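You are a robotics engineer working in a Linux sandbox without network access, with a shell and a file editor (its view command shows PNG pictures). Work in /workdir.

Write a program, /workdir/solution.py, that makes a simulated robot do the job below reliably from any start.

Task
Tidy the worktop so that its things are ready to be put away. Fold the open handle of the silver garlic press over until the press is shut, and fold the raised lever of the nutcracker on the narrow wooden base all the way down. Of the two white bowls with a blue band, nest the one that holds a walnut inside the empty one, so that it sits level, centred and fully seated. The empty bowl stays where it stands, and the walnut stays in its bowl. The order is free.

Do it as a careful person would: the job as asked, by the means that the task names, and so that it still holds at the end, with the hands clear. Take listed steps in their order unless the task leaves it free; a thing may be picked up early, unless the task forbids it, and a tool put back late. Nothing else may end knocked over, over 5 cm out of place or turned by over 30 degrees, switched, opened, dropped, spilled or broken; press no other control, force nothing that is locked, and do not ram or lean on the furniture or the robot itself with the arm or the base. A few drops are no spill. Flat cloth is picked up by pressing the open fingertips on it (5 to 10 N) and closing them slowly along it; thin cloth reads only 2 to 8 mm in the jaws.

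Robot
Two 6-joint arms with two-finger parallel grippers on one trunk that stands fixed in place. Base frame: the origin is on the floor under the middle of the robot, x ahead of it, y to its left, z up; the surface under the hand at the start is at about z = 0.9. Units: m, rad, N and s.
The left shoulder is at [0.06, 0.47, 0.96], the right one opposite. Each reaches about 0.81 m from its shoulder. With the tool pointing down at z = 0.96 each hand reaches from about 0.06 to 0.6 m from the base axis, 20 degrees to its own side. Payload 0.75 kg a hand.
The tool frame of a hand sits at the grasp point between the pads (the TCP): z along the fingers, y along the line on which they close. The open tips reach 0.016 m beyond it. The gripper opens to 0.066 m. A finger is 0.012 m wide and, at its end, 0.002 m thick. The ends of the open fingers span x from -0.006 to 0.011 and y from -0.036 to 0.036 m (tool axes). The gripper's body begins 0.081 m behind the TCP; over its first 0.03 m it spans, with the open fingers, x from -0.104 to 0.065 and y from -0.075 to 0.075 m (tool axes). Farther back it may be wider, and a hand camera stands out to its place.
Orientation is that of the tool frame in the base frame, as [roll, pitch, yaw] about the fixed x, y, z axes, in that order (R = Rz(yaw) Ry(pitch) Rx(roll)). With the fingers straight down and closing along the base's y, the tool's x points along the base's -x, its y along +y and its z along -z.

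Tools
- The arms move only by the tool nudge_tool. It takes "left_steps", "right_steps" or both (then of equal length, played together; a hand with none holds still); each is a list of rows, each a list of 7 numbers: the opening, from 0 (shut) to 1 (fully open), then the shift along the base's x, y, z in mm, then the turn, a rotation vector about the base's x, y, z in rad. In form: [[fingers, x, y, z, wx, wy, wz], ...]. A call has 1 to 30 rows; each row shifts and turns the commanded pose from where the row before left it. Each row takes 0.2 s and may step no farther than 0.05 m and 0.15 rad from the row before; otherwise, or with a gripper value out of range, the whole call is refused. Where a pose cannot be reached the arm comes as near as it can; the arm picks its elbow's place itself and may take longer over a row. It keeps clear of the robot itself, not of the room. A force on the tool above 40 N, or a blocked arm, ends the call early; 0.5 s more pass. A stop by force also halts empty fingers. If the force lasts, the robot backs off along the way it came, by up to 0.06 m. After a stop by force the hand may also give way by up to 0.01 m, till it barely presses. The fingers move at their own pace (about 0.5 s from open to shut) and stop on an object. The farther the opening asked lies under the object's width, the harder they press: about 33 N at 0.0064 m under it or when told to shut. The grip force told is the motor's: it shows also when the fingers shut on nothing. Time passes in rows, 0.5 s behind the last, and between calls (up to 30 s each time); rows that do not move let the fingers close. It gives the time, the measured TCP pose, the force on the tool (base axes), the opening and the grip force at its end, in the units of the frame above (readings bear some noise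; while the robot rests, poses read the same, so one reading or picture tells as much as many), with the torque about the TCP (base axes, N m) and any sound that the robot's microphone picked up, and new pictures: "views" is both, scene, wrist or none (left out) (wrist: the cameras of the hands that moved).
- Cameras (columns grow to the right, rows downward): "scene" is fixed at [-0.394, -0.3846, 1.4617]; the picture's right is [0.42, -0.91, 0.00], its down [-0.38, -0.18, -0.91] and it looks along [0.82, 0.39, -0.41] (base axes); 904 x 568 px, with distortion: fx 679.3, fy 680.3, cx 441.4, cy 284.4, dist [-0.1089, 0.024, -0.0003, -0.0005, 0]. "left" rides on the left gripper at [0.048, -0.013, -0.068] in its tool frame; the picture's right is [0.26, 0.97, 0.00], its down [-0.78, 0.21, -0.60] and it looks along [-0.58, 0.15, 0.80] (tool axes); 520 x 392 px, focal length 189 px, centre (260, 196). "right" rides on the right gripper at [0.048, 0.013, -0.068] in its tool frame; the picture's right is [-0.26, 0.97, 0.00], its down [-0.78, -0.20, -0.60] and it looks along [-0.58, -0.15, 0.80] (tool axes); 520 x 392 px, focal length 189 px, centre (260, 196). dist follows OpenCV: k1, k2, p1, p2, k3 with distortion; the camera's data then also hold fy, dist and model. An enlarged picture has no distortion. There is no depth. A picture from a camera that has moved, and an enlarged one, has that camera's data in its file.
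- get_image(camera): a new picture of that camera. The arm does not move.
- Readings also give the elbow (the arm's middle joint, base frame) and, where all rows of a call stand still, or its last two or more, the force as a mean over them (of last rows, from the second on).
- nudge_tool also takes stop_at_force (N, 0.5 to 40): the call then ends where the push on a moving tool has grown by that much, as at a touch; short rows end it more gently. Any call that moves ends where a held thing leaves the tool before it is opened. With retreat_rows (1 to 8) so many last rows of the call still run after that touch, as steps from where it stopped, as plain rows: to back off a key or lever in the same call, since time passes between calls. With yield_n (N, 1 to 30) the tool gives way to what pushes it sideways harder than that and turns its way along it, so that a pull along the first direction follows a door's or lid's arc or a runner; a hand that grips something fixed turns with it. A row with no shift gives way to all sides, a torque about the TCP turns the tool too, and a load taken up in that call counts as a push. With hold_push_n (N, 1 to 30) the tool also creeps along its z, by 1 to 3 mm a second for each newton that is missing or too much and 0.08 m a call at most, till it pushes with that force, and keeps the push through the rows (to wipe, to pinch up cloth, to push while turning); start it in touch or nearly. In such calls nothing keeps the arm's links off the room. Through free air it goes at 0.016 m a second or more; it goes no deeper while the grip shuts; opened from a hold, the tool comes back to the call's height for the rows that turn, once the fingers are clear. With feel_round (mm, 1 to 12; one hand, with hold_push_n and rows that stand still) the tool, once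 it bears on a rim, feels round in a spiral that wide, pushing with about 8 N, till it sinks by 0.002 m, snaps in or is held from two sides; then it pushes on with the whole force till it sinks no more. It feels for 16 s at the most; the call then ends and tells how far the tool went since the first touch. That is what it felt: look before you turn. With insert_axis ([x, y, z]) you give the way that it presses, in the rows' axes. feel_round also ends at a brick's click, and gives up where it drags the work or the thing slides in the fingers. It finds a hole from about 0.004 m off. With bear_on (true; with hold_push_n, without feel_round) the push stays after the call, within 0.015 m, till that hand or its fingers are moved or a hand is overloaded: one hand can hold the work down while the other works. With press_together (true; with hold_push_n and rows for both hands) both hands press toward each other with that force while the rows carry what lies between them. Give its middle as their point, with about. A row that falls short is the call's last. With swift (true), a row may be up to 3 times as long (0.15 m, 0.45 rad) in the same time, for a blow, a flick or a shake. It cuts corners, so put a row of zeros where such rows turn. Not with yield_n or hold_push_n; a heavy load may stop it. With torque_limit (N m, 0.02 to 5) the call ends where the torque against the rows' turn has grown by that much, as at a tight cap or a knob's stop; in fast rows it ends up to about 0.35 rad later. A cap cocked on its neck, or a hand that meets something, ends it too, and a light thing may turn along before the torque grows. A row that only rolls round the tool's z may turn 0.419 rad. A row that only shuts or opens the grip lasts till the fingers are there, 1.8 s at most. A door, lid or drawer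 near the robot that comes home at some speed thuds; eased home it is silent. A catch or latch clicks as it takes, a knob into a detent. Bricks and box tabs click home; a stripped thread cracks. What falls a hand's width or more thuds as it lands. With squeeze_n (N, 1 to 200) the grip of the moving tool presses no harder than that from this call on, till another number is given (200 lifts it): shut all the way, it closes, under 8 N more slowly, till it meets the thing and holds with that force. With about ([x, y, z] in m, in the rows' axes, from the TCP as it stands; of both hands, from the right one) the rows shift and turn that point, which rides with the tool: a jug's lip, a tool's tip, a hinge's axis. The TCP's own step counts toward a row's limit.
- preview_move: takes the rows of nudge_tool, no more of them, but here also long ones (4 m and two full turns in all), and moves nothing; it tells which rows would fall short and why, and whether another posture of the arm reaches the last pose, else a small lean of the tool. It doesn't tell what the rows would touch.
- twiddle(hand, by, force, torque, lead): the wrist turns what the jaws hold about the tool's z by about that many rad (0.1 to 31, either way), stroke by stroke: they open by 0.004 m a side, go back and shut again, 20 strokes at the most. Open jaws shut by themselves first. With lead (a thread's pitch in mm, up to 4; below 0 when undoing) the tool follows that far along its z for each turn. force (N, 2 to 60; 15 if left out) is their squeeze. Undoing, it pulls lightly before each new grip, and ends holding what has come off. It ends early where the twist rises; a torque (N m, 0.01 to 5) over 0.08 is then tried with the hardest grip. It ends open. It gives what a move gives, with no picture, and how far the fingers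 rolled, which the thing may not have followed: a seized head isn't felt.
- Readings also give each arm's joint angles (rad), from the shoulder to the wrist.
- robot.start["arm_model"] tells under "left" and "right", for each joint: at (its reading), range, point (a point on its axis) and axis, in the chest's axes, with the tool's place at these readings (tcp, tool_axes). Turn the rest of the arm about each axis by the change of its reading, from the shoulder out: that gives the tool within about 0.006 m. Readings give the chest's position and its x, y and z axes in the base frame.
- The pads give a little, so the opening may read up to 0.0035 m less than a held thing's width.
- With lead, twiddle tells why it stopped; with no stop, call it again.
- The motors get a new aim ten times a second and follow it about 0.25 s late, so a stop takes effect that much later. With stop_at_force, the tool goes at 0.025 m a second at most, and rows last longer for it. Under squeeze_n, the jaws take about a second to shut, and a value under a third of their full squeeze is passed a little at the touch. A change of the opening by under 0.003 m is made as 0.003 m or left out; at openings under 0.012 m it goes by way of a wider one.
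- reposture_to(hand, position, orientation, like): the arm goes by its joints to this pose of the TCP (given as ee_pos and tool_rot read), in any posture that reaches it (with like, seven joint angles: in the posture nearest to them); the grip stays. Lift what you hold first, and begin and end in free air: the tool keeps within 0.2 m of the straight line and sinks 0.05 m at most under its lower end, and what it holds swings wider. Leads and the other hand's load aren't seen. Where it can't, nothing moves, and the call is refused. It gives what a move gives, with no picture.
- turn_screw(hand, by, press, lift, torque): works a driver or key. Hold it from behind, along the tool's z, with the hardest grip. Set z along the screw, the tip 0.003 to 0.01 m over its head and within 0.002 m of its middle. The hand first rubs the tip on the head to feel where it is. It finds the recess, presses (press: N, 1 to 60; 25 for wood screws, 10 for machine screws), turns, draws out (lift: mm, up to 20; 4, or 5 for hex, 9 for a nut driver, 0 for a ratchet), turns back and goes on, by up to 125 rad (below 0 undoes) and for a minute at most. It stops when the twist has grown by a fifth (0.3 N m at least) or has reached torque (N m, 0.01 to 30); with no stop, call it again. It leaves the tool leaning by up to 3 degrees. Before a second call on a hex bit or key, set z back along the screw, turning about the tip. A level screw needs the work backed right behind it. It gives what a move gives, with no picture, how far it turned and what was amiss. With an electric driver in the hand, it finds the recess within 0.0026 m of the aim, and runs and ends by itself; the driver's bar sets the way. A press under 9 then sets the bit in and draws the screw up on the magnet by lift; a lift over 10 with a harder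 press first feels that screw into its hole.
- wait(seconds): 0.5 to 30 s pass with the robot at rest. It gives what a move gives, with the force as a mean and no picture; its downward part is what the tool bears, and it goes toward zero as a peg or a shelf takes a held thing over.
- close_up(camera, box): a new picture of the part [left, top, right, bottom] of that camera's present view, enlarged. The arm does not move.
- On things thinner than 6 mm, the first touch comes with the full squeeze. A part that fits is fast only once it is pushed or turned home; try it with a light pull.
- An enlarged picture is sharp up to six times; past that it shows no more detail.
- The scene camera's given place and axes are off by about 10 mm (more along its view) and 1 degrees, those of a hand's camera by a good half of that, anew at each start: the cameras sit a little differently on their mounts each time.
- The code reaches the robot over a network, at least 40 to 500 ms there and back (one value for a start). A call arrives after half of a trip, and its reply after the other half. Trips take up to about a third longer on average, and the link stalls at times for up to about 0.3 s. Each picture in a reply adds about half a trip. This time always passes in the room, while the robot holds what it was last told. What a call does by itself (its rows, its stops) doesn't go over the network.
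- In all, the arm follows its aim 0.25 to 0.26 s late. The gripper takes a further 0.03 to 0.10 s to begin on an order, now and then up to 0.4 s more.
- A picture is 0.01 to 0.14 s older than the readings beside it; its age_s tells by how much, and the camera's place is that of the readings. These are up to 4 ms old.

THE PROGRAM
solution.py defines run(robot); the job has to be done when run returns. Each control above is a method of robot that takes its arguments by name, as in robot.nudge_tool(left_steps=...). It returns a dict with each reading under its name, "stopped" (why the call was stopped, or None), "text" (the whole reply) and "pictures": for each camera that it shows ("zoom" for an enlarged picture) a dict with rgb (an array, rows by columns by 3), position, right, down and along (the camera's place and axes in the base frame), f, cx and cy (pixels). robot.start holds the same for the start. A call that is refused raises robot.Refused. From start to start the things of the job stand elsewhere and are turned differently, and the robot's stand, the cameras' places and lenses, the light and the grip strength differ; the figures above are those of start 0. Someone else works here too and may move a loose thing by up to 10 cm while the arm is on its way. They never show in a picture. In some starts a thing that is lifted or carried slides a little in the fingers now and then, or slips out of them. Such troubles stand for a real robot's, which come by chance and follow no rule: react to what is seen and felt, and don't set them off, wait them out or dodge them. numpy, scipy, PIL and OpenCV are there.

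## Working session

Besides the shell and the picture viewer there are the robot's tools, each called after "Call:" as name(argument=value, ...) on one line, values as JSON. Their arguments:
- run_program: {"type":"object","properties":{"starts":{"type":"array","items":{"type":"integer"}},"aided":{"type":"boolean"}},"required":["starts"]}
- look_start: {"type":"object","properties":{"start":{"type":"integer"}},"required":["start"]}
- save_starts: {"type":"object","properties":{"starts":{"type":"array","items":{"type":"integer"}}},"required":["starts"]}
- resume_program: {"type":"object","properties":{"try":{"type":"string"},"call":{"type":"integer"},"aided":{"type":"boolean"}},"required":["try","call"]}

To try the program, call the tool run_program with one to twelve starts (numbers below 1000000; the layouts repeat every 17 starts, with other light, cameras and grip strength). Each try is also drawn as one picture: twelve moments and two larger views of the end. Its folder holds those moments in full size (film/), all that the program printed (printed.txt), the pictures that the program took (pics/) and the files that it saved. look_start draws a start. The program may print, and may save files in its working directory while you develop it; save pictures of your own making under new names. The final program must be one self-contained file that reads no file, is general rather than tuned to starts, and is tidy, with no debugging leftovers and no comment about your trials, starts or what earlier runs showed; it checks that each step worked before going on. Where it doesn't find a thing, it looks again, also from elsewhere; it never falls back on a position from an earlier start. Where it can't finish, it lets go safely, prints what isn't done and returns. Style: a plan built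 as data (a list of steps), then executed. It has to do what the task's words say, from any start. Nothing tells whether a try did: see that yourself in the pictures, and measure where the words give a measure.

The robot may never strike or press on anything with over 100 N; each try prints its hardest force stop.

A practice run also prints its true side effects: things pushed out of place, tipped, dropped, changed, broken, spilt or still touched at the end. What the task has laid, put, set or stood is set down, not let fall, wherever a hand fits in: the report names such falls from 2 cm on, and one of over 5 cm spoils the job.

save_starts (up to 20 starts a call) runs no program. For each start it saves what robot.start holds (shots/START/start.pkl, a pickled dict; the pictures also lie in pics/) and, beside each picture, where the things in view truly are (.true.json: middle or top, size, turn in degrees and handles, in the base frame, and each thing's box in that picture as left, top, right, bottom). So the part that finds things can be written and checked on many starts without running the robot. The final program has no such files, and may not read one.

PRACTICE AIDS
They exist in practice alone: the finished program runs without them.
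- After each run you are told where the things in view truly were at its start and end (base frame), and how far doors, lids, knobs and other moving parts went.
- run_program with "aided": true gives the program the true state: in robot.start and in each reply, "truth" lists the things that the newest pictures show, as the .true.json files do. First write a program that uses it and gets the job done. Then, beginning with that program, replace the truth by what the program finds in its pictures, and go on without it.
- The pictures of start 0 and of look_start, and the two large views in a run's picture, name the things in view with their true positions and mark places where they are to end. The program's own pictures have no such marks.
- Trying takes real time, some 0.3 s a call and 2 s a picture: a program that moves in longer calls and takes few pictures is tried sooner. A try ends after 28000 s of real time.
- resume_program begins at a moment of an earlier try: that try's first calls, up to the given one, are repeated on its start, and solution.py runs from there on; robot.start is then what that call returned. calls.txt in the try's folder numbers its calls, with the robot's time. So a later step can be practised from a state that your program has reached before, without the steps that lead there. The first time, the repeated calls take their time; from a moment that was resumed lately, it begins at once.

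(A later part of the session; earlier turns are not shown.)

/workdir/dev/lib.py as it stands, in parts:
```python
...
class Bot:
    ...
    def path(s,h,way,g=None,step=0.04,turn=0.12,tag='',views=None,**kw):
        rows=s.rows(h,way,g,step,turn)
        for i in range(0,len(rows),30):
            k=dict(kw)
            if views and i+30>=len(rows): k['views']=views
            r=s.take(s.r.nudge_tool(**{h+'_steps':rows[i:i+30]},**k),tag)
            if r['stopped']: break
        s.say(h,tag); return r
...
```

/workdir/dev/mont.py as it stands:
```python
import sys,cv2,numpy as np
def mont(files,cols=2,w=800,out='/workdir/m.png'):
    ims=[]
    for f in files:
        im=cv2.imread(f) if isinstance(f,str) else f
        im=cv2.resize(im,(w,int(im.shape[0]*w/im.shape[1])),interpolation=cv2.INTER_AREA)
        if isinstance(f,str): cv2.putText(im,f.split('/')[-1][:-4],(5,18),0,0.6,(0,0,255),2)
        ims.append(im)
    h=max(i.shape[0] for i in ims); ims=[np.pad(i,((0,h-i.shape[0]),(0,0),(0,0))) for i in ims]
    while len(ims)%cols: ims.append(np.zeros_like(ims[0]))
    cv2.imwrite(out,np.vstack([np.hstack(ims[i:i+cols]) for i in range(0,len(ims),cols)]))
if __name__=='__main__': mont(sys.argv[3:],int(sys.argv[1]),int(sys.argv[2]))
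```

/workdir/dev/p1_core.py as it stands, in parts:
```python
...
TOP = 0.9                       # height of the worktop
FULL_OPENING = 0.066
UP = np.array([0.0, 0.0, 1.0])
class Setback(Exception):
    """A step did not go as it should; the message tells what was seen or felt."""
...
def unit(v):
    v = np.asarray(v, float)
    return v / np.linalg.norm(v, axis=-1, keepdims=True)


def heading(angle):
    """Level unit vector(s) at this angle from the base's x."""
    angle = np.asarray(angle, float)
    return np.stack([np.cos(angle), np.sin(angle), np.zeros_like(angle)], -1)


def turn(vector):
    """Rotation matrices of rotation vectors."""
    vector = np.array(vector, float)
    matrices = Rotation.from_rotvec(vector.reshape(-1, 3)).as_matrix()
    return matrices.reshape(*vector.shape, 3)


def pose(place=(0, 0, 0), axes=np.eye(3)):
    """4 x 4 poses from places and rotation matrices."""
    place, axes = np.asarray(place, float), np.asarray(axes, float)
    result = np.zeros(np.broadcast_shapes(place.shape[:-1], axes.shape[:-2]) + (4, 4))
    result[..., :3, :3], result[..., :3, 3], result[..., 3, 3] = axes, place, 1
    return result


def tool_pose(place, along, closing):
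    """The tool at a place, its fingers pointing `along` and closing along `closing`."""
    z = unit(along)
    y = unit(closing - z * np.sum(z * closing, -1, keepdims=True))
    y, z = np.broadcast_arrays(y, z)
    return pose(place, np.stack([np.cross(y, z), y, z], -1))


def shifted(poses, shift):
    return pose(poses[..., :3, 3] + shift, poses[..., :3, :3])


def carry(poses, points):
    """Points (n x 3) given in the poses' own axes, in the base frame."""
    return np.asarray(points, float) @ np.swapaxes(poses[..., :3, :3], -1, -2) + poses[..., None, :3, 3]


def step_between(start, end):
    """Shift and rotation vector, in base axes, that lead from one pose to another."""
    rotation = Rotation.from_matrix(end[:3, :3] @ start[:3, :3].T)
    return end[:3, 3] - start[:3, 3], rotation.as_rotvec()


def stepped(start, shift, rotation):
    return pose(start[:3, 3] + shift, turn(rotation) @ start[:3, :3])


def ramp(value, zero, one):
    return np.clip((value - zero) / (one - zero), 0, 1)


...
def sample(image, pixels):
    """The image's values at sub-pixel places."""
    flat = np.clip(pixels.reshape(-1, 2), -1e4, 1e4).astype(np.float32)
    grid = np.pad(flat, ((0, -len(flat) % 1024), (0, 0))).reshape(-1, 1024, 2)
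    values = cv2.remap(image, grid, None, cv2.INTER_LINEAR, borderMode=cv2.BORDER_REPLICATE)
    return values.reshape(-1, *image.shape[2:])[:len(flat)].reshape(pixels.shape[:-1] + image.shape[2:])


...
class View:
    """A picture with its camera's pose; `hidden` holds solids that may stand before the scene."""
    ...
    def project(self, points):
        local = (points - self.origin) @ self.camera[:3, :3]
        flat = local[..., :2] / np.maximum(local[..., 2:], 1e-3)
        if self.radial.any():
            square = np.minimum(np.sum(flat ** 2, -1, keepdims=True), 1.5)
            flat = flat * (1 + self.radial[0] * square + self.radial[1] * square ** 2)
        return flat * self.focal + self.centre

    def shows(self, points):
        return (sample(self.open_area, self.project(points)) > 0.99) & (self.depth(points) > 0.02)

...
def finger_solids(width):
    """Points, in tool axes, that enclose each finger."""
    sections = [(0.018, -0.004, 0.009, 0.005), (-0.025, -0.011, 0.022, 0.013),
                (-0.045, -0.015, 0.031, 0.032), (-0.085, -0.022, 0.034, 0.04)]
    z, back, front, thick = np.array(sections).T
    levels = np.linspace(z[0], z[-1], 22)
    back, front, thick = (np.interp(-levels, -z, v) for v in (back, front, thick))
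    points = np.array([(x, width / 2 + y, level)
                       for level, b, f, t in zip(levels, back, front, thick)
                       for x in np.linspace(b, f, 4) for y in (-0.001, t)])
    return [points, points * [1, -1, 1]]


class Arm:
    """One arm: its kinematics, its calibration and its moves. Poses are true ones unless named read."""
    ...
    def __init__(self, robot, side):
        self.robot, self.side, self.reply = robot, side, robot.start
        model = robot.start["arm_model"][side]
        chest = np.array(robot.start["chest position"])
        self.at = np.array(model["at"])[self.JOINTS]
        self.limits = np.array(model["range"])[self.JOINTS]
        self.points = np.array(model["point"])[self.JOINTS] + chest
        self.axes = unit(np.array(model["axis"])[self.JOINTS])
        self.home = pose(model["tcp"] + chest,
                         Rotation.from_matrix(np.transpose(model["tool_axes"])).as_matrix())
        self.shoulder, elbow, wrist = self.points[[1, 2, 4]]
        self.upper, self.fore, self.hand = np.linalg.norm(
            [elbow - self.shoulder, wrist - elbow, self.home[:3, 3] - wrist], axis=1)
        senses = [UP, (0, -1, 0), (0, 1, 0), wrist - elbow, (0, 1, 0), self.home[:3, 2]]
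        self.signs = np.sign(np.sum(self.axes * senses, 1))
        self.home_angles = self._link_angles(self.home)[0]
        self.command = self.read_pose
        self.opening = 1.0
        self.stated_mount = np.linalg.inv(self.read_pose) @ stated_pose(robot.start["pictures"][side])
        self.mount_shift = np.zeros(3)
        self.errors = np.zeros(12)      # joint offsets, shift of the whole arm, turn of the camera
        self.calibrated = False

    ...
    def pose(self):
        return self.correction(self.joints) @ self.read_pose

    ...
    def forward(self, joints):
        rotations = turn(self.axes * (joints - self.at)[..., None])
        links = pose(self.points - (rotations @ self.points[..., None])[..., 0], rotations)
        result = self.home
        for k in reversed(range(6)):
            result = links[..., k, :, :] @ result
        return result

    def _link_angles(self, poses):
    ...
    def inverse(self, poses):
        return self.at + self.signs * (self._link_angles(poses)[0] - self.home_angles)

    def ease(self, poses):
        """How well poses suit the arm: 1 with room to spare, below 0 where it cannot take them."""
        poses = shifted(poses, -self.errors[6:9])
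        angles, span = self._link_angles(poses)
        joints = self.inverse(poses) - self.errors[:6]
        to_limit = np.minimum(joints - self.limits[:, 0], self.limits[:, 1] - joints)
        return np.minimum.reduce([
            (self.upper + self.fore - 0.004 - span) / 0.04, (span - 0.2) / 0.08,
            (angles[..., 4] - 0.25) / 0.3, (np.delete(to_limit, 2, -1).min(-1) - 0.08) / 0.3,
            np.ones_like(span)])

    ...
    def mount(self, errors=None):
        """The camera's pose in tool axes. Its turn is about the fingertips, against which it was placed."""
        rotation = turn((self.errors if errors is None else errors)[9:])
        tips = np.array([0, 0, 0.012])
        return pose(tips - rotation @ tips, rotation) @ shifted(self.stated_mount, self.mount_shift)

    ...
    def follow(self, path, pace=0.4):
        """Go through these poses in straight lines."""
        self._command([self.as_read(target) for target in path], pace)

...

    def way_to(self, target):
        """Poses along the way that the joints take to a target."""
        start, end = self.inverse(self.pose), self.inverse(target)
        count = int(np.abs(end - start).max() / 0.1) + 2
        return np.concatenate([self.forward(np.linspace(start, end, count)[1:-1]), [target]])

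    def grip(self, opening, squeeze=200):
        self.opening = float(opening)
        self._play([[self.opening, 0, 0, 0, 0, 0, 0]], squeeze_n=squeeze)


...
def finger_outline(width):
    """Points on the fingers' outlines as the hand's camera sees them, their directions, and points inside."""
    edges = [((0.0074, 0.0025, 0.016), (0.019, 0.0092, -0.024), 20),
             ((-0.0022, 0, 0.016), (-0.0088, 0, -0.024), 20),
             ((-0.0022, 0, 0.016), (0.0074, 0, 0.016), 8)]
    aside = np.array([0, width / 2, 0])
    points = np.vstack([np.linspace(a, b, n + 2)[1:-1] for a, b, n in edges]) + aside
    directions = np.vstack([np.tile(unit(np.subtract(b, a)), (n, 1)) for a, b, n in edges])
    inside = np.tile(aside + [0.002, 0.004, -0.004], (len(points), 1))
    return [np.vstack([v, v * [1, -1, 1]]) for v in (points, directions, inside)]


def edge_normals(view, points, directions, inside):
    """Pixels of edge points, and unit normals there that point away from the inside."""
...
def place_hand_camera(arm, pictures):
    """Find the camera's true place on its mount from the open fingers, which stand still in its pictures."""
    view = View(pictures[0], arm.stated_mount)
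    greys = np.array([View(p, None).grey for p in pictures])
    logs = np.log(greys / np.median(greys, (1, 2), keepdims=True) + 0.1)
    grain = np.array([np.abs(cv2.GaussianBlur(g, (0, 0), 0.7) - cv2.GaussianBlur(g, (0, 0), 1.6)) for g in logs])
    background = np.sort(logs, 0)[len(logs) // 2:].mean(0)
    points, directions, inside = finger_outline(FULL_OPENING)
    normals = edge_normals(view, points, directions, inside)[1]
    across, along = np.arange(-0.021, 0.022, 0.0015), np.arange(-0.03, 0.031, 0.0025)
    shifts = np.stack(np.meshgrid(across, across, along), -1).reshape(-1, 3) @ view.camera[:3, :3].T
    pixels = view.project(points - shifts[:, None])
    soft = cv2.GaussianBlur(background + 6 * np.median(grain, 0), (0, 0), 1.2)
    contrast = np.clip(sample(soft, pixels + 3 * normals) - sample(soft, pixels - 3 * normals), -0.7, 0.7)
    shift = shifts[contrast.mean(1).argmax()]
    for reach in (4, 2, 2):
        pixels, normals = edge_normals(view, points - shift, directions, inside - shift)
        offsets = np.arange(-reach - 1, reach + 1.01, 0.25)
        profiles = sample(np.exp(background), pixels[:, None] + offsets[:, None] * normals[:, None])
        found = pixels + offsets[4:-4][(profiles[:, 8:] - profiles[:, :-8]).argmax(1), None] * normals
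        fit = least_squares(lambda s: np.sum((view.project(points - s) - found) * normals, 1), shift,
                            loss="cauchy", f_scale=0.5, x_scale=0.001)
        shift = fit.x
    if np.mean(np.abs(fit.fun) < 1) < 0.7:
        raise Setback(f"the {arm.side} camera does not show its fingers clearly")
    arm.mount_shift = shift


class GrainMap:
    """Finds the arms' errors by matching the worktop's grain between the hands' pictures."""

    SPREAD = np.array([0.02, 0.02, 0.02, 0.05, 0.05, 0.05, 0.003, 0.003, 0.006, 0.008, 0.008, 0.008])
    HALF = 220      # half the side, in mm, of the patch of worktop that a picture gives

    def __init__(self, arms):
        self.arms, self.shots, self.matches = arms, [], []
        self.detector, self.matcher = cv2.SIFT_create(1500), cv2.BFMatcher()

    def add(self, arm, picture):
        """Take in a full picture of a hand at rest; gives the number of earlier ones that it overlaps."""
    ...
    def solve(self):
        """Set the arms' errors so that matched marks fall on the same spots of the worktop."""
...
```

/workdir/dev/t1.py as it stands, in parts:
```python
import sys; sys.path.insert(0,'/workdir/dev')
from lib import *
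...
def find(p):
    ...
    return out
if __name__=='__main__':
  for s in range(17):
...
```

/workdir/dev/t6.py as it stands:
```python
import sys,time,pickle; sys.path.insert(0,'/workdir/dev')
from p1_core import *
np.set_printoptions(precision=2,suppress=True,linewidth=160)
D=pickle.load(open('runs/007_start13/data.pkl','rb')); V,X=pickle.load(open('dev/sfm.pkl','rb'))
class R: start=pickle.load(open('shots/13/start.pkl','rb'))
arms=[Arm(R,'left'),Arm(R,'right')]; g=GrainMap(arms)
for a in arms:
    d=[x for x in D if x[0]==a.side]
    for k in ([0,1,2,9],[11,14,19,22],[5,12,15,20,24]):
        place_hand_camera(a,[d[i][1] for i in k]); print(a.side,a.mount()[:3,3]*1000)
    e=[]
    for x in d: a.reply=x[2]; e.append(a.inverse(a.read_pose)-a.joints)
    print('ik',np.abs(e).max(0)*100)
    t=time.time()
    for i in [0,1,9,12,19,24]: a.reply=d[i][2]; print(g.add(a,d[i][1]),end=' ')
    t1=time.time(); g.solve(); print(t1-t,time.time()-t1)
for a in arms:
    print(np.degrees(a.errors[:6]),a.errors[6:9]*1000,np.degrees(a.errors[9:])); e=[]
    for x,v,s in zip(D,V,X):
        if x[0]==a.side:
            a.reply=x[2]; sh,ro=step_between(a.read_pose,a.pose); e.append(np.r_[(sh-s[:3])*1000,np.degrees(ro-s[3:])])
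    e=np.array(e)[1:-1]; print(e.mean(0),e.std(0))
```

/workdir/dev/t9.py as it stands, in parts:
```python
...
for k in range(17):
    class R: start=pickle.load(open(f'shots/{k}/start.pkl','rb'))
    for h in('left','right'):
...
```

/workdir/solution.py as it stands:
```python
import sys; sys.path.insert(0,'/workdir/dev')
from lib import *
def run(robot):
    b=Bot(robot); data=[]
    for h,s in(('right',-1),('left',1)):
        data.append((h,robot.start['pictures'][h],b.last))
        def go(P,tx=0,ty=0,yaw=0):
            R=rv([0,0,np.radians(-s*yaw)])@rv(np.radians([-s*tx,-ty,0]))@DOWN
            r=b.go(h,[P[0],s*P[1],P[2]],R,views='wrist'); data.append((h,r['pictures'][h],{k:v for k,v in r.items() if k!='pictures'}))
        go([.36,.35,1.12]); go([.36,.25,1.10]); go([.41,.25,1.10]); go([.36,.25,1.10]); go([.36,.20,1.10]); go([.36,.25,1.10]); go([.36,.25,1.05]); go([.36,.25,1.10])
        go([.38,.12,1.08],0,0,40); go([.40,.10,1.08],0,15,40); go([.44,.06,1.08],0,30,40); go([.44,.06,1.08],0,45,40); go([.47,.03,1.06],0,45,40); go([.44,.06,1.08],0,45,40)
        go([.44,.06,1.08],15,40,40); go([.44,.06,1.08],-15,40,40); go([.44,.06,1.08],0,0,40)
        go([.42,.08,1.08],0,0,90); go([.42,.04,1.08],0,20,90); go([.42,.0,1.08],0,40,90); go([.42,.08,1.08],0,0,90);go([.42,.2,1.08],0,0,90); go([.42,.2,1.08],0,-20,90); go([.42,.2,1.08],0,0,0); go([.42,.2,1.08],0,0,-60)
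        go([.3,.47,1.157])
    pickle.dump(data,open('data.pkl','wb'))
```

```bash
cd /workdir; python3 - <<'EOF'
import re
s=open('dev/p1_core.py').read()
s=s.replace("""    edges = [((0.0074, 0.0025, 0.016), (0.019, 0.0092, -0.024), 20),
             ((-0.0022, 0, 0.016), (-0.0088, 0, -0.024), 20),
             ((-0.0022, 0, 0.016), (0.0074, 0, 0.016), 8)]""","""    edges = [((0.0074, 0.0036, 0.016), (0.0177, 0.0196, -0.029), 22),
             ((-0.0019, 0, 0.016), (-0.0206, 0.0049, -0.039), 28),
             ((-0.0019, 0, 0.016), (0.0074, 0, 0.016), 8)]""")
a=s.index("    shift = shifts[contrast.mean(1).argmax()]"); b=s.index("class GrainMap")
s=s[:a]+'''    change = np.append(shifts[contrast.mean(1).argmax()], np.zeros(3))

    def seen_from(change):
        return View(pictures[0], stepped(arm.stated_mount, change[:3], change[3:]))

    for reach in (5, 3, 2):
        pixels, normals = edge_normals(seen_from(change), points, directions, inside)
        offsets = np.arange(-reach - 1, reach + 1.01, 0.25)
        profiles = sample(np.exp(background), pixels[:, None] + offsets[:, None] * normals[:, None])
        found = pixels + offsets[4:-4][(profiles[:, 8:] - profiles[:, :-8]).argmax(1), None] * normals
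        fit = least_squares(
            lambda c: np.append(np.sum((seen_from(c).project(points) - found) * normals, 1), c[3:] / 0.015),
            change, loss="soft_l1", f_scale=0.5, x_scale=[0.001] * 3 + [0.01] * 3)
        change = fit.x
    if np.mean(np.abs(fit.fun) < 1) < 0.7:
        raise Setback(f"the {arm.side} camera does not show its fingers clearly")
    arm.placed_mount = seen_from(change).camera


'''+s[b:]
s=s.replace("        self.mount_shift = np.zeros(3)\n","        self.placed_mount = self.stated_mount\n")
s=s.replace("@ shifted(self.stated_mount, self.mount_shift)","@ self.placed_mount")
s=s.replace("0.003, 0.003, 0.006, 0.008, 0.008, 0.008])","0.003, 0.003, 0.006, 0.005, 0.005, 0.005])")
s=s.replace("""    sections = [(0.018, -0.004, 0.009, 0.005), (-0.025, -0.011, 0.022, 0.013),
                (-0.045, -0.015, 0.031, 0.032), (-0.085, -0.022, 0.034, 0.04)]""","""    sections = [(0.018, -0.004, 0.009, 0.005), (-0.025, -0.018, 0.019, 0.02),
                (-0.045, -0.025, 0.027, 0.036), (-0.085, -0.03, 0.034, 0.045)]""")
open('dev/p1_core.py','w').write(s)
EOF
time python3 dev/t6.py
```

```text
left [ 49.07 -13.39 -68.12]
left [ 49.13 -13.26 -68.01]
left [ 49.08 -13.21 -68.09]
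ik [0.18 0.74 1.52 0.2  0.75 0.33]
0 1 1 1 2 5 0.9671707153320312 0.045905113220214844
right [ 41.4   16.53 -60.63]
right [ 41.41  16.47 -60.45]
right [ 41.36  16.51 -60.59]
ik [0.16 1.36 2.42 0.23 1.2  0.31]
0 1 3 4 5 6 1.836860179901123 0.1638484001159668
[ 1.61  0.08  0.64 -4.05 -1.65  0.22] [-0.76 -2.38  2.77] [-0.15 -0.34 -0.  ]
[ 2.06 -4.39 -0.34  0.13  0.24 -1.07] [1.37 0.86 0.95 0.17 0.2  0.16]
[-0.2   0.05  0.34 -0.55  1.35  1.13] [0.76 2.38 1.96] [0.26 0.15 0.  ]
[-1.52 -3.58  0.71 -0.2   0.54 -0.94] [1.64 1.02 1.14 0.34 0.23 0.09]
real	0m6.635s
user	0m7.989s
sys	0m1.165s
```

```bash
cd /workdir; python3 dev/mont.py 2 760 runs/006_start2/pics/001_zoom.png runs/006_start2/pics/006_zoom.png runs/006_start2/pics/010_zoom.png runs/006_start2/pics/013_zoom.png; cat runs/006_start2/pics/001_zoom.json; cat runs/006_start2/calls.txt | cut -c1-150
```

```text
{"position": [0.529, 0.8868, 1.3297], "right": [-0.9864, 0.1646, 0.0], "down": [0.0372, 0.2232, -0.9741], "along": [-0.1603, -0.9608, -0.2263], "f": 3646.3, "cx": 1565.6, "cy": -405.6, "age_s": 0.05}1 0.2 s close_up
2 0.6 s close_up
3 3.3 s nudge_tool
4 5.4 s nudge_tool
5 7.4 s nudge_tool
6 8.0 s close_up
7 9.3 s nudge_tool
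8 9.9 s close_up
9 11.6 s nudge_tool
10 12.2 s close_up
11 13.9 s nudge_tool
12 17.0 s nudge_tool
13 17.6 s close_up
14 18.8 s nudge_tool
15 20.5 s nudge_tool
16 21.1 s close_up
17 22.5 s nudge_tool
```

View /workdir/m.png

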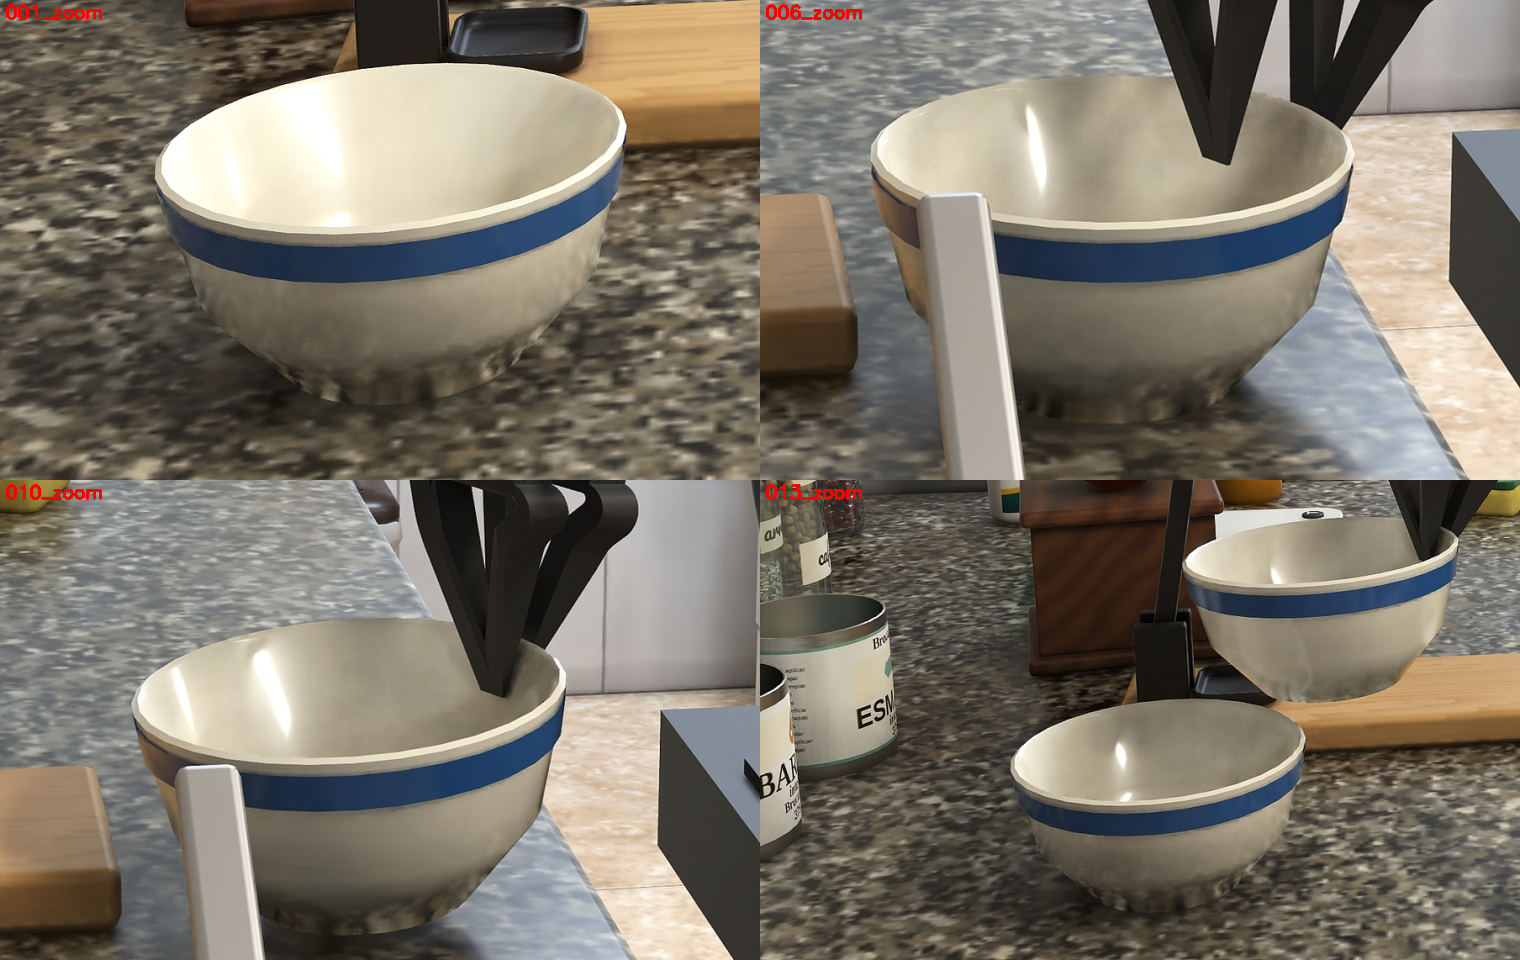

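```bash
cd /workdir; python3 - <<'EOF'
import sys,pickle; sys.path.insert(0,'dev')
from p1_core import *
np.set_printoptions(precision=3,suppress=True,linewidth=160)
class R: start=pickle.load(open('shots/13/start.pkl','rb'))
a=Arm(R,'right'); print(a.limits,a.at,a.signs,a.home_angles,a.points,a.home)
EOF
python3 dev/t1.py; cat runs/007_start13/calls.txt | head -8; ls -la --time-style=full-iso runs/007_start13/pics | head -12
```

```text
[[-3.054  3.054]
 [-1.815  1.222]
 [ 0.035  3.107]
 [-3.054  3.054]
 [-1.833  2.199]
 [-3.054  3.054]] [-0.002 -0.335  1.583  0.002  1.9   -0.003] [ 1. -1.  1.  1.  1.  1.] [-0.002  1.71   1.387  0.002  1.9   -0.002] [[ 0.06  -0.47   0.912]
 [ 0.06  -0.47   0.96 ]
 [ 0.017 -0.47   1.263]
 [ 0.207 -0.47   1.326]
 [ 0.302 -0.471  1.358]
 [ 0.301 -0.47   1.253]] [[-1.    -0.001 -0.006  0.301]
 [-0.001  1.     0.002 -0.47 ]
 [ 0.006  0.002 -1.     1.158]
 [ 0.     0.     0.     1.   ]]
0 [ 0.287 -0.305] err [-0.021  0.013] [0.78, 0.78, 0.39] E [ 0.611 -0.105] rel [0.324 0.2  ] dR 0.661 dL 0.796 B dR 0.281 dL 0.808
1 [ 0.427 -0.251] err [-0.013 -0.053] [0.91, 0.68, 0.17] E [ 0.679 -0.131] rel [0.252 0.12 ] dR 0.706 dL 0.863 B dR 0.427 dL 0.809
2 [ 0.377 -0.192] err [0.013 0.02 ] [0.8, 0.63, 0.17] E [ 0.649 -0.056] rel [0.272 0.136] dR 0.720 dL 0.790 B dR 0.422 dL 0.734
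3 [ 0.327 -0.239] err [ 0.019 -0.025] [0.78, 0.68, 0.12] E [0.507 0.049] rel [0.18  0.288] dR 0.685 dL 0.614 B dR 0.353 dL 0.758
4 [ 0.377 -0.212] err [ 0.005 -0.028] [0.56, 0.51, 0.09] E [ 0.641 -0.112] rel [0.264 0.1  ] dR 0.682 dL 0.822 B dR 0.409 dL 0.752
5 [ 0.327 -0.162] err [-0.005  0.018] [0.75, 0.57, 0.45] E [ 0.503 -0.01 ] rel [0.176 0.152] dR 0.639 dL 0.653 B dR 0.408 dL 0.686
6 [ 0.377 -0.084] err [0.013 0.004] [0.77, 0.73, 0.27] E [0.589 0.128] rel [0.212 0.212] dR 0.798 dL 0.630 B dR 0.499 dL 0.638
7 [ 0.377 -0.162] err [-0.007  0.026] [0.86, 0.72, 0.45] E [0.641 0.146] rel [0.264 0.308] dR 0.847 dL 0.665 B dR 0.442 dL 0.707
8 [ 0.327 -0.155] err [0.019 0.027] [0.72, 0.67, 0.42] E [ 0.507 -0.023] rel [0.18  0.132] dR 0.632 dL 0.665 B dR 0.413 dL 0.680
9 [ 0.309 -0.105] err [0.017 0.037] [0.77, 0.71, 0.24] E [0.641 0.059] rel [0.332 0.164] dR 0.786 dL 0.712 B dR 0.442 dL 0.627
10 [ 0.427 -0.245] err [0.003 0.037] [0.71, 0.59, 0.29] E [ 0.571 -0.061] rel [0.144 0.184] dR 0.655 dL 0.737 B dR 0.430 dL 0.804
11 [ 0.327 -0.246] err [-0.013  0.054] [0.79, 0.65, 0.32] E [ 0.611 -0.11 ] rel [0.284 0.136] dR 0.658 dL 0.800 B dR 0.349 dL 0.764
12 [ 0.327 -0.153] err [-0.005 -0.015] [0.85, 0.69, 0.35] E [0.575 0.151] rel [0.248 0.304] dR 0.807 dL 0.606 B dR 0.414 dL 0.678
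13 [ 0.327 -0.164] err [ 0.027 -0.004] [0.81, 0.73, 0.39] E [0.523 0.02 ] rel [0.196 0.184] dR 0.674 dL 0.646 B dR 0.406 dL 0.688
14 [ 0.358 -0.155] err [-0.004 -0.013] [0.73, 0.61, 0.14] E [0.61  0.145] rel [0.252 0.3  ] dR 0.825 dL 0.639 B dR 0.434 dL 0.692
15 [ 0.377 -0.155] err [0.005 0.015] [0.74, 0.67, 0.29] E [0.561 0.029] rel [0.184 0.184] dR 0.707 dL 0.667 B dR 0.447 dL 0.701
16 [ 0.327 -0.104] err [-0.021 -0.004] [0.81, 0.79, 0.27] E [0.691 0.112] rel [0.364 0.216] dR 0.858 dL 0.725 B dR 0.453 dL 0.633
1 1.5 s nudge_tool
2 2.9 s nudge_tool
3 4.1 s nudge_tool
4 5.2 s nudge_tool
5 6.3 s nudge_tool
6 7.5 s nudge_tool
7 8.6 s nudge_tool
8 9.7 s nudge_tool
total 19880
drwxr-xr-x 2 agent agent   4096 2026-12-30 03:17:24.167939471 +0000 .
drwxr-xr-x 4 agent agent   4096 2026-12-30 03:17:34.080201733 +0000 ..
-rw-r--r-- 1 agent agent    196 1970-01-01 00:00:00.000000000 +0000 000_left.json
-rw-r--r-- 1 agent agent 350737 1970-01-01 00:00:00.000000000 +0000 000_left.png
-rw-r--r-- 1 agent agent    201 1970-01-01 00:00:00.000000000 +0000 000_right.json
-rw-r--r-- 1 agent agent 379029 1970-01-01 00:00:00.000000000 +0000 000_right.png
-rw-r--r-- 1 agent agent    276 1970-01-01 00:00:00.000000000 +0000 000_scene.json
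-rw-r--r-- 1 agent agent 797430 1970-01-01 00:00:00.000000000 +0000 000_scene.png
-rw-r--r-- 1 agent agent    200 1970-01-01 00:00:00.000000000 +0000 001_right.json
-rw-r--r-- 1 agent agent 376404 1970-01-01 00:00:00.000000000 +0000 001_right.png
-rw-r--r-- 1 agent agent    200 1970-01-01 00:00:00.000000000 +0000 002_right.json
```

```bash
cd /workdir; cat > dev/p3_move.py <<'EOF'
from p1_core import *  # build: drop


# ---------------------------------------------------------------- keeping clear

HAND_BODY = [((-0.104, -0.075, -0.2), (0.065, 0.075, -0.081)), ((0.02, -0.04, -0.1), (0.072, 0.04, -0.058))]
OPEN_FINGERS = [((-0.008, -0.04, -0.005), (0.012, 0.04, 0.016)), ((-0.02, -0.053, -0.03), (0.02, 0.053, -0.005)),
                ((-0.03, -0.075, -0.081), (0.034, 0.075, -0.03))]


def clearance(arm, poses, balls, boxes=HAND_BODY + OPEN_FINGERS):
    """For each tool pose, the least gap from the hand's boxes and the forearm to the balls and the worktop."""
    low, high = np.array(boxes).transpose(1, 0, 2)
    upward = poses[..., None, 2, :3]
    gaps = poses[..., 2, 3] - TOP + np.minimum(low * upward, high * upward).sum(-1).min(-1)
    if len(balls):
        local = (balls[:, :3] - poses[..., None, :3, 3]) @ poses[..., :3, :3]
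        for box in zip(low, high):
            gaps = np.minimum(gaps, (np.linalg.norm(local - np.clip(local, *box), axis=-1) - balls[:, 3]).min(-1))
        elbow, wrist = (joint[..., None, :] for joint in arm.forearm(poses))
        share = np.clip(np.sum((balls[:, :3] - elbow) * (wrist - elbow), -1, keepdims=True) / arm.fore ** 2, 0, 1)
        apart = np.linalg.norm(balls[:, :3] - elbow - share * (wrist - elbow), axis=-1)
        gaps = np.minimum(gaps, (apart - balls[:, 3]).min(-1) - 0.06)
    return gaps


def travel(arm, target, balls):
    """Take the empty hand to a target, in an arch over what stands between."""
    start, end = arm.inverse(arm.pose), arm.inverse(target)
    shares = np.linspace(0, 1, 21)[:, None]
    ends = clearance(arm, np.array([arm.pose, target]), balls).min()
    ways = []
    for lift in (0, 0.1, 0.2, 0.35, 0.5):
        joints = start + (end - start) * (ramp(shares, 0.15, 0.85) if lift else shares)
        joints[:, 1:2] += arm.signs[1] * lift * np.minimum(ramp(shares, 0, 0.3), ramp(shares, 1, 0.7))
        way = arm.forward(joints)
        wanted = np.minimum(ends - 0.004 + 0.4 * np.minimum(shares, 1 - shares)[:, 0], 0.06)
        ways.append((min((clearance(arm, way, balls) - wanted).min(), 0) - 0.01 * lift, way))
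    way = max(ways, key=lambda entry: entry[0])[1]
    if clearance(arm, way, balls).min() < min(ends, 0.01) - 0.008:
        raise Setback(f"there is no clear way for the {arm.side} hand")
    arm.follow([*thinned(way[:-1]), target], pace=0.8)


def thinned(way):
    """The poses of a way that lie a row's step apart, without its first."""
    kept = [way[0]]
    for target in way[1:]:
        shift, rotation = step_between(kept[-1], target)
        if np.linalg.norm(shift) > 0.02 or np.linalg.norm(rotation) > 0.06:
            kept.append(target)
    return kept[1:]


def grid(*values):
    """All combinations of these values, one flat array for each."""
    return [axis.ravel() for axis in np.meshgrid(*values, indexing="ij")]


def viewpoints(arm, points, balls, sights):
    """Tool poses that show these points well, from about one of these directions, with their merits."""
    centre = (points.min(0) + points.max(0)) / 2
    swing, dip, roll, aim, distance = grid(
        np.radians(np.arange(-90, 91, 22.5)), np.radians([25, 40, 55, 70]), np.radians([-60, -30, 0, 30, 60]),
        np.radians([5, 15, 25]), [0.2, 0.25, 0.3, 0.37])
    bearing = np.arctan2(*(centre - arm.shoulder)[1::-1]) + swing
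    sight = heading(bearing) * np.cos(dip)[:, None] - UP * np.sin(dip)[:, None]
    closing = (turn(sight * roll[:, None]) @ heading(bearing + np.pi / 2)[..., None])[..., 0]
    poses = tool_pose(centre - sight * distance[:, None], sight, closing)
    poses = poses @ pose(axes=turn(np.outer(aim, [0, 1, 0]))) @ pose(-arm.mount()[:3, 3])
    ease = arm.ease(poses)
    keep = np.flatnonzero(ease > 0.1)
    keep = keep[clearance(arm, poses[keep], balls) > 0.05]
    poses = poses[keep]
    if not len(poses):
        return poses, np.zeros(0)
    shown = arm.own_view().shows(carry(np.linalg.inv(poses), points)).mean(1)
    effort = np.abs(arm.inverse(poses) - arm.inverse(arm.home)).max(1)
    return poses, (2 * shown + (sight[keep] @ unit(sights).T).max(1) - 2 * distance[keep]
                   + 0.2 * ease[keep] - 0.1 * effort)
EOF
python3 - <<'EOF'
s=open('/workdir/dev/p1_core.py').read()
s=s.replace('''    def ease(self, poses):''','''    def forearm(self, poses):
        """The places of the elbow and the wrist."""
        swing, rise = np.moveaxis(self._link_angles(poses)[0][..., :2, None], -2, 0)
        upper = heading(swing[..., 0]) * np.cos(rise) + UP * np.sin(rise)
        return self.shoulder + self.upper * upper, poses[..., :3, 3] - self.hand * poses[..., :3, 2]

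    def ease(self, poses):''')
s=s.replace('''    # moves

''','''    def own_view(self):
        """What the camera has in sight with the fingers open, in tool axes."""
        return View(self.robot.start["pictures"][self.side], self.mount(), finger_solids(FULL_OPENING))

    # moves

''')
a=s.index("    def way_to"); b=s.index("    def grip(")
s=s[:a]+s[b:]
open('/workdir/dev/p1_core.py','w').write(s)
EOF
cat > dev/collect.py <<'EOF'
import sys,pickle,time; sys.path.insert(0,'/workdir/dev')
from p3_move import *
import t1
SURVEY=[(0.32,0.36,1.15,25,15),(0.33,0.24,1.11,65,5),(0.37,0.20,1.15,45,35),(0.39,0.12,1.16,0,35),(0.35,0.18,1.13,-20,5)]
def survey_pose(arm,x,y,z,yaw,pitch):
    s=np.sign(arm.shoulder[1])
    return pose([x,s*y,z],turn([0,0,-s*np.radians(yaw)])@turn([0,-np.radians(pitch),0])@np.diag([-1.,1,-1]))
def rod(a,b,r):
    n=int(np.linalg.norm(np.subtract(b,a))/0.02)+2
    return np.c_[np.linspace(a,b,n),np.full(n,r)]
def model(start):
    T={t['name']:t for t in (start['truth'] if isinstance(start['truth'],list) else start['truth']['things'])}
    B=np.array(T['bowl']['centre'])*[1,1,0]
    N=B+[.306,-.065,.962]; G=B+[.063,.3,.931]
    o=t1.find(start['pictures']['scene']); w=min(o[:2],key=lambda c:np.linalg.norm(c[0]-B[:2])); e=max(o[:2],key=lambda c:np.linalg.norm(c[0]-B[:2]))
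    E=np.r_[e[0]-(w[0]-B[:2]),0]
    ring=lambda c:np.c_[c+0.065*heading(np.arange(16)*np.pi/8)+[0,0,.96],np.full(16,.012)]
    return dict(B=ring(B),E=ring(E),N=np.vstack([rod(N,N+[-.043,0,.245],.015),rod(N+[.02,.04,-.05],N+[-.23,.04,-.05],.015),rod(N+[.02,-.04,-.05],N+[-.23,-.04,-.05],.015)]),
      G=np.vstack([rod(G,G+[0,-.14,.08],.012),rod(G+[0,0,-.02],G+[0,.165,-.02],.012)]))
def run(robot):
    arms=[Arm(robot,'left'),Arm(robot,'right')]; g=GrainMap(arms); data=[]; M=model(robot.start); balls=np.vstack(list(M.values()))
    def keep(a,p,tag): data.append((a.side,p,{k:v for k,v in a.reply.items() if k!='pictures'},tag))
    def shot(a,tag):
        p=robot.get_image(camera=a.side)['pictures'][a.side]; keep(a,p,tag); return p
    try:
        for a in arms:
            S=[(a.reply,robot.start['pictures'][a.side])]; keep(a,S[0][1],'survey')
            for q in SURVEY:
                travel(a,survey_pose(a,*q),np.zeros((0,4))); S.append((a.reply,shot(a,'survey')))
            place_hand_camera(a,[p for r,p in S]); n=[]
            for a.reply,p in S: n.append(g.add(a,p))
            g.solve(); print(a.side,n,np.degrees(a.errors[:6]).round(1),(a.mount()[:3,3]*1000).round(1))
            for k,sight in dict(left=[('G',[1,0,-1]),('G',[.3,-.6,-1]),('E',[.3,0,-1]),('B',[.3,-.3,-1])],right=[('N',[.3,.7,-.7]),('N',[1,0,-1]),('B',[.2,0,-1]),('E',[.3,0,-1]),('G',[.3,.6,-1])])[a.side]:
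                P,m=viewpoints(a,M[k][:,:3],balls,[sight])
                if not len(P): print('none',k); continue
                t=P[m.argmax()]; travel(a,t,balls); n=g.add(a,shot(a,k)); g.solve(); sh,ro=step_between(a.pose,t)
                print(k,n,round(m.max(),2),t[:3,3].round(2),(sh*1000).round(),np.degrees(ro).round(1))
            travel(a,a.home,balls)
    finally: pickle.dump((robot.start,data),open('data.pkl','wb'))
if __name__=='__main__':
    import json
    np.set_printoptions(precision=2,suppress=True,linewidth=160)
    for k in (0,2,16):
        class R: start=pickle.load(open(f'shots/{k}/start.pkl','rb'))
        R.start['truth']=json.load(open(f'shots/{k}/pics/000_scene.true.json'))['things']
        M=model(R.start); balls=np.vstack(list(M.values()))
        for h in('left','right'):
            a=Arm(R,h); S=np.array([survey_pose(a,*q) for q in SURVEY]); print(a.ease(S),clearance(a,S,balls))
            for n in 'BENG':
                t=time.time(); P,m=viewpoints(a,M[n][:,:3],balls,[[.5,0,-1]]); print(k,h,n,len(P),m.max() if len(P) else 0,P[m.argmax()][:3,2:].T.ravel() if len(P) else 0,time.time()-t)
EOF
python3 dev/collect.py; echo "import sys; sys.path.insert(0,'/workdir/dev')
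from collect import run" > solution.py
```

```text
[1.   1.   1.   1.   0.98] [0.23 0.19 0.21 0.22 0.19]
0 left B 137 2.1902983979710733 [ 0.39 -0.69 -0.61  0.21 -0.17  1.05] 0.008668661117553711
0 left E 181 2.341188582842673 [ 0.53 -0.46 -0.71  0.48 -0.03  1.04] 0.008761167526245117
0 left N 0 0 0 0.00262451171875
0 left G 1151 2.661868533355496 [ 0.49 -0.11 -0.87  0.32  0.03  1.09] 0.03537321090698242
[1.   1.   1.   1.   0.98] [0.12 0.11 0.11 0.12 0.09]
0 right B 1399 2.7229209104873604 [ 0.02  0.18 -0.98  0.28 -0.34  1.08] 0.04451799392700195
0 right E 230 2.632122117294889 [ 0.56  0.11 -0.82  0.54 -0.13  1.06] 0.019498825073242188
0 right N 989 2.6469986652565183 [ 0.26 -0.16 -0.95  0.44 -0.39  1.17] 0.0371699333190918
0 right G 813 2.659748851124701 [ 0.49  0.12 -0.87  0.31 -0.01  1.09] 0.03296232223510742
[1.   1.   1.   1.   0.98] [0.23 0.18 0.21 0.16 0.18]
2 left B 277 2.4890521868716093 [ 0.34 -0.61 -0.72  0.33 -0.11  1.04] 0.014992713928222656
2 left E 159 2.369023933118411 [ 0.55 -0.43 -0.72  0.54  0.02  1.07] 0.009871959686279297
2 left N 12 1.8010462309594961 [ 0.66 -0.54 -0.53  0.42 -0.06  1.21] 0.004359245300292969
2 left G 1313 2.7001114248155447 [ 0.07 -0.16 -0.98  0.43  0.15  1.08] 0.04596304893493652
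[1.   1.   1.   1.   0.97] [0.18 0.12 0.16 0.13 0.14]
2 right B 1536 2.704502413590206 [ 0.07  0.16 -0.98  0.36 -0.22  1.08] 0.05564713478088379
2 right E 169 2.568294498178133 [ 0.59  0.36 -0.72  0.57 -0.11  1.04] 0.0186154842376709
2 right N 685 2.576105038462557 [ 0.48  0.16 -0.87  0.53 -0.28  1.17] 0.029995441436767578
2 right G 315 2.517140358422444 [ 0.58  0.4  -0.71  0.39  0.07  1.08] 0.020047426223754883
[1.   1.   1.   1.   0.97] [0.22 0.16 0.16 0.12 0.12]
16 left B 540 2.5876201708032265 [ 0.18 -0.47 -0.87  0.3  -0.04  1.06] 0.026458740234375
16 left E 303 2.57354024162058 [ 0.46 -0.52 -0.72  0.63  0.18  1.04] 0.013917922973632812
16 left N 108 2.1093468628518486 [ 0.67 -0.53 -0.53  0.4  -0.03  1.18] 0.006639957427978516
16 left G 1620 2.7178339995083274 [ 0.25 -0.07 -0.97  0.39  0.22  1.1 ] 0.0504450798034668
[1.   1.   1.   1.   0.97] [0.22 0.13 0.15 0.16 0.11]
16 right B 1451 2.6942494334161684 [ 0.09  0.01 -1.    0.31 -0.12  1.08] 0.04689812660217285
16 right E 33 2.270344328869016 [ 0.69  0.49 -0.53  0.56  0.03  1.04] 0.006310939788818359
16 right N 683 2.5425683132763695 [ 0.44  0.24 -0.87  0.48 -0.2   1.17] 0.023604631423950195
16 right G 199 2.407395364376113 [ 0.18  0.64 -0.74  0.3   0.11  1.07] 0.011820793151855469
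```

Call:
run_program(starts=[100,101], aided=true)

```text
start 100: the program ran to its end; ended at 96 s after 42 calls; force stops 0; side effects: nutcracker lever was not taken as far as it goes; picture: runs/008_start100/film.png
truly, at the start (base frame, m): garlic press handle middle [0.44, 0.084, 0.966], turned to 150.0 degrees (shut 0.0, open 150.0); nutcracker lever middle [0.658, -0.22, 1.105], turned to -79.9 degrees (shut -80.0, open 7.0); bowl middle [0.377, -0.155, 0.935], turned -90.0 degrees; coffee mill crank middle [0.66, -0.402, 1.103], turned to 0.0 degrees (shut 0.0, open 360.0); garlic press middle [0.44, 0.229, 0.914], turned -90.0 degrees; sponge middle [0.48, -0.73, 0.916]; walnut middle [0.376, -0.166, 0.918], turned -91.0 degrees
truly, at the end (base frame, m): garlic press handle middle [0.44, 0.084, 0.966], turned to 150.0 degrees (shut 0.0, open 150.0); nutcracker lever middle [0.658, -0.22, 1.105], turned to -79.9 degrees (shut -80.0, open 7.0); bowl middle [0.377, -0.155, 0.935], turned -90.0 degrees; coffee mill crank middle [0.66, -0.402, 1.103], turned to 0.0 degrees (shut 0.0, open 360.0); garlic press middle [0.44, 0.229, 0.914], turned -90.0 degrees; walnut middle [0.376, -0.166, 0.918], turned -91.0 degrees; sponge middle [0.48, -0.73, 0.916]
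truly, parts that move: garlic press handle turns from 0 (shut) to 150 (open) degrees: 150 at the start, 150 to 150 on the way, 150 at the end; nutcracker lever turns from -80 (shut) to 7 (open) degrees: -79.9 at the start, -79.9 to -79.9 on the way, -79.9 at the end; coffee mill crank turns from 0 (shut) to 360 (open) degrees: 0 at the start, 0 to 0 on the way, 0 at the end; top linen drawer slides from 0 (shut) to 400 (open) mm: 0 at the start, 0 to 0 on the way, 0 at the end; coffee mill drawer slides from 0 (shut) to 75 (open) mm: 0 at the start, 0 to 0 on the way, 0 at the end
left [0, 1, 2, 2, 3, 5] [ 0.  -0.2 -0.2 -1.2  0.6 -1.3] [ 44.4  -7.2 -64.6]
G 5 2.69 [0.4  0.18 1.09] [-1.  3. 13.] [-1.2 -1.1 -0.5]
G 6 2.74 [0.43 0.23 1.07] [ 1. -1.  3.] [-0.8 -0.2 -0.5]
E 6 2.54 [0.51 0.07 1.07] [ 2. -2.  8.] [-1.3 -0.9 -0.3]
B 6 2.57 [ 0.33 -0.09  1.06] [-0. -1.  2.] [-0.2  0.2 -0.6]
right [0, 2, 6, 6, 4, 6] [ 0.8 -0.4 -0.1 -1.2 -1.4  2. ] [ 47.6  15.1 -66.9]
N 4 2.63 [ 0.51 -0.27  1.16] [-5. -4. 14.] [ 0.6 -2.2 -0.8]
N 6 2.55 [ 0.5  -0.24  1.17] [0. 0. 3.] [ 1.1 -0.6  0.1]
B 6 2.69 [ 0.39 -0.21  1.08] [-3. -3. 12.] [ 1.  -1.   0.4]
E 6 2.42 [ 0.47 -0.03  1.11] [2. 0. 6.] [ 0.6 -0.3  0.1]
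G 6 2.56 [0.4  0.06 1.11] [0. 2. 6.] [ 0.6 -0.4  0.2]

start 101: the program ran to its end; ended at 103 s after 42 calls; force stops 0; side effects: nutcracker lever was not taken as far as it goes; picture: runs/008_start101/film.png
truly, at the start (base frame, m): garlic press handle middle [0.39, 0.135, 0.966], turned to 150.0 degrees (shut 0.0, open 150.0); nutcracker lever middle [0.608, -0.169, 1.105], turned to -79.9 degrees (shut -80.0, open 7.0); bowl middle [0.327, -0.104, 0.935], turned -90.0 degrees; garlic press middle [0.39, 0.28, 0.914], turned -90.0 degrees; coffee mill crank middle [0.61, -0.352, 1.103], turned to 0.0 degrees (shut 0.0, open 360.0); sponge middle [0.43, -0.68, 0.916]; kitchen scale tare button middle [0.564, -0.595, 0.919], slid to -0.0 (shut 0.0, open 0.002); washing-up liquid bottle flip cap middle [0.629, -0.74, 1.107], turned to -0.0 degrees (shut 0.0, open 140.0); walnut middle [0.326, -0.115, 0.918], turned -91.0 degrees; kitchen scale middle [0.65, -0.54, 0.909], turned -90.0 degrees; coffee mill middle [0.68, -0.34, 0.99], turned -80.0 degrees
truly, at the end (base frame, m): garlic press handle middle [0.39, 0.135, 0.966], turned to 150.0 degrees (shut 0.0, open 150.0); nutcracker lever middle [0.608, -0.169, 1.105], turned to -79.9 degrees (shut -80.0, open 7.0); bowl middle [0.327, -0.104, 0.935], turned -90.0 degrees; coffee mill crank middle [0.61, -0.352, 1.103], turned to 0.0 degrees (shut 0.0, open 360.0); garlic press middle [0.39, 0.28, 0.914], turned -90.0 degrees; sponge middle [0.43, -0.68, 0.916]; kitchen scale tare button middle [0.564, -0.595, 0.919], slid to -0.0 (shut 0.0, open 0.002); walnut middle [0.326, -0.115, 0.918], turned -91.0 degrees; washing-up liquid bottle flip cap middle [0.629, -0.74,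 1.107], turned to -0.0 degrees (shut 0.0, open 140.0); kitchen scale middle [0.65, -0.54, 0.909], turned -90.0 degrees; coffee mill middle [0.68, -0.34, 0.99], turned -80.0 degrees
truly, parts that move: garlic press handle turns from 0 (shut) to 150 (open) degrees: 150 at the start, 150 to 150 on the way, 150 at the end; nutcracker lever turns from -80 (shut) to 7 (open) degrees: -79.9 at the start, -79.9 to -79.9 on the way, -79.9 at the end; coffee mill crank turns from 0 (shut) to 360 (open) degrees: 0 at the start, 0 to 0 on the way, 0 at the end; kitchen scale tare button slides from 0 (shut) to 2 (open) mm: -0 at the start, -0 to -0 on the way, -0 at the end; washing-up liquid bottle flip cap turns from 0 (shut) to 140 (open) degrees: -0 at the start, -0 to -0 on the way, -0 at the end; top linen drawer slides from 0 (shut) to 400 (open) mm: 0 at the start, 0 to 0 on the way, 0 at the end; coffee mill drawer slides from 0 (shut) to 75 (open) mm: 0 at the start, 0 to 0 on the way, 0 at the end
left [0, 1, 2, 2, 3, 5] [ 0.  -0.5  0.2  5.1 -2.6 -2.7] [ 50.2  -9.5 -64.5]
G 6 2.69 [0.34 0.21 1.07] [-1.  3.  9.] [-1.5 -0.7 -0. ]
G 6 2.75 [0.37 0.28 1.06] [-3.  2.  7.] [-0.7 -0.8 -0.6]
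E 3 2.51 [0.62 0.17 1.05] [ 1. -1.  8.] [-0.7 -0.5 -0.5]
B 5 2.66 [ 0.29 -0.04  1.06] [ 0. -1.  3.] [-0.6  0.6 -0.4]
right [0, 2, 5, 6, 6, 6] [-0.2 -0.4  0.3 -0.7 -0.  -1.2] [ 46.1  15.8 -59.5]
N 6 2.61 [ 0.48 -0.2   1.18] [ 0. -2.  3.] [-0.1 -0.8 -0.4]
N 6 2.53 [ 0.45 -0.2   1.18] [ 2.  3. -0.] [ 0.7 -0.3  0.2]
B 6 2.69 [ 0.31 -0.12  1.09] [-1.  0. -0.] [0.1 0.6 0.6]
E 6 2.2 [0.54 0.02 1.03] [3. 0. 5.] [ 0.8 -0.3  0.4]
G 6 2.51 [0.3  0.1  1.07] [-0.  1.  3.] [0.7 0.1 0.8]
```

```bash
cd /workdir; python3 dev/mont.py 4 480 $(ls runs/008_start101/pics/*_left.png runs/008_start101/pics/*_right.png | tail -20); stat -c '%y %n' runs/008_start10*/data.pkl
```

```text
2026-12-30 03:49:58.200114424 +0000 runs/008_start100/data.pkl
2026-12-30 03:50:02.876114214 +0000 runs/008_start101/data.pkl
```

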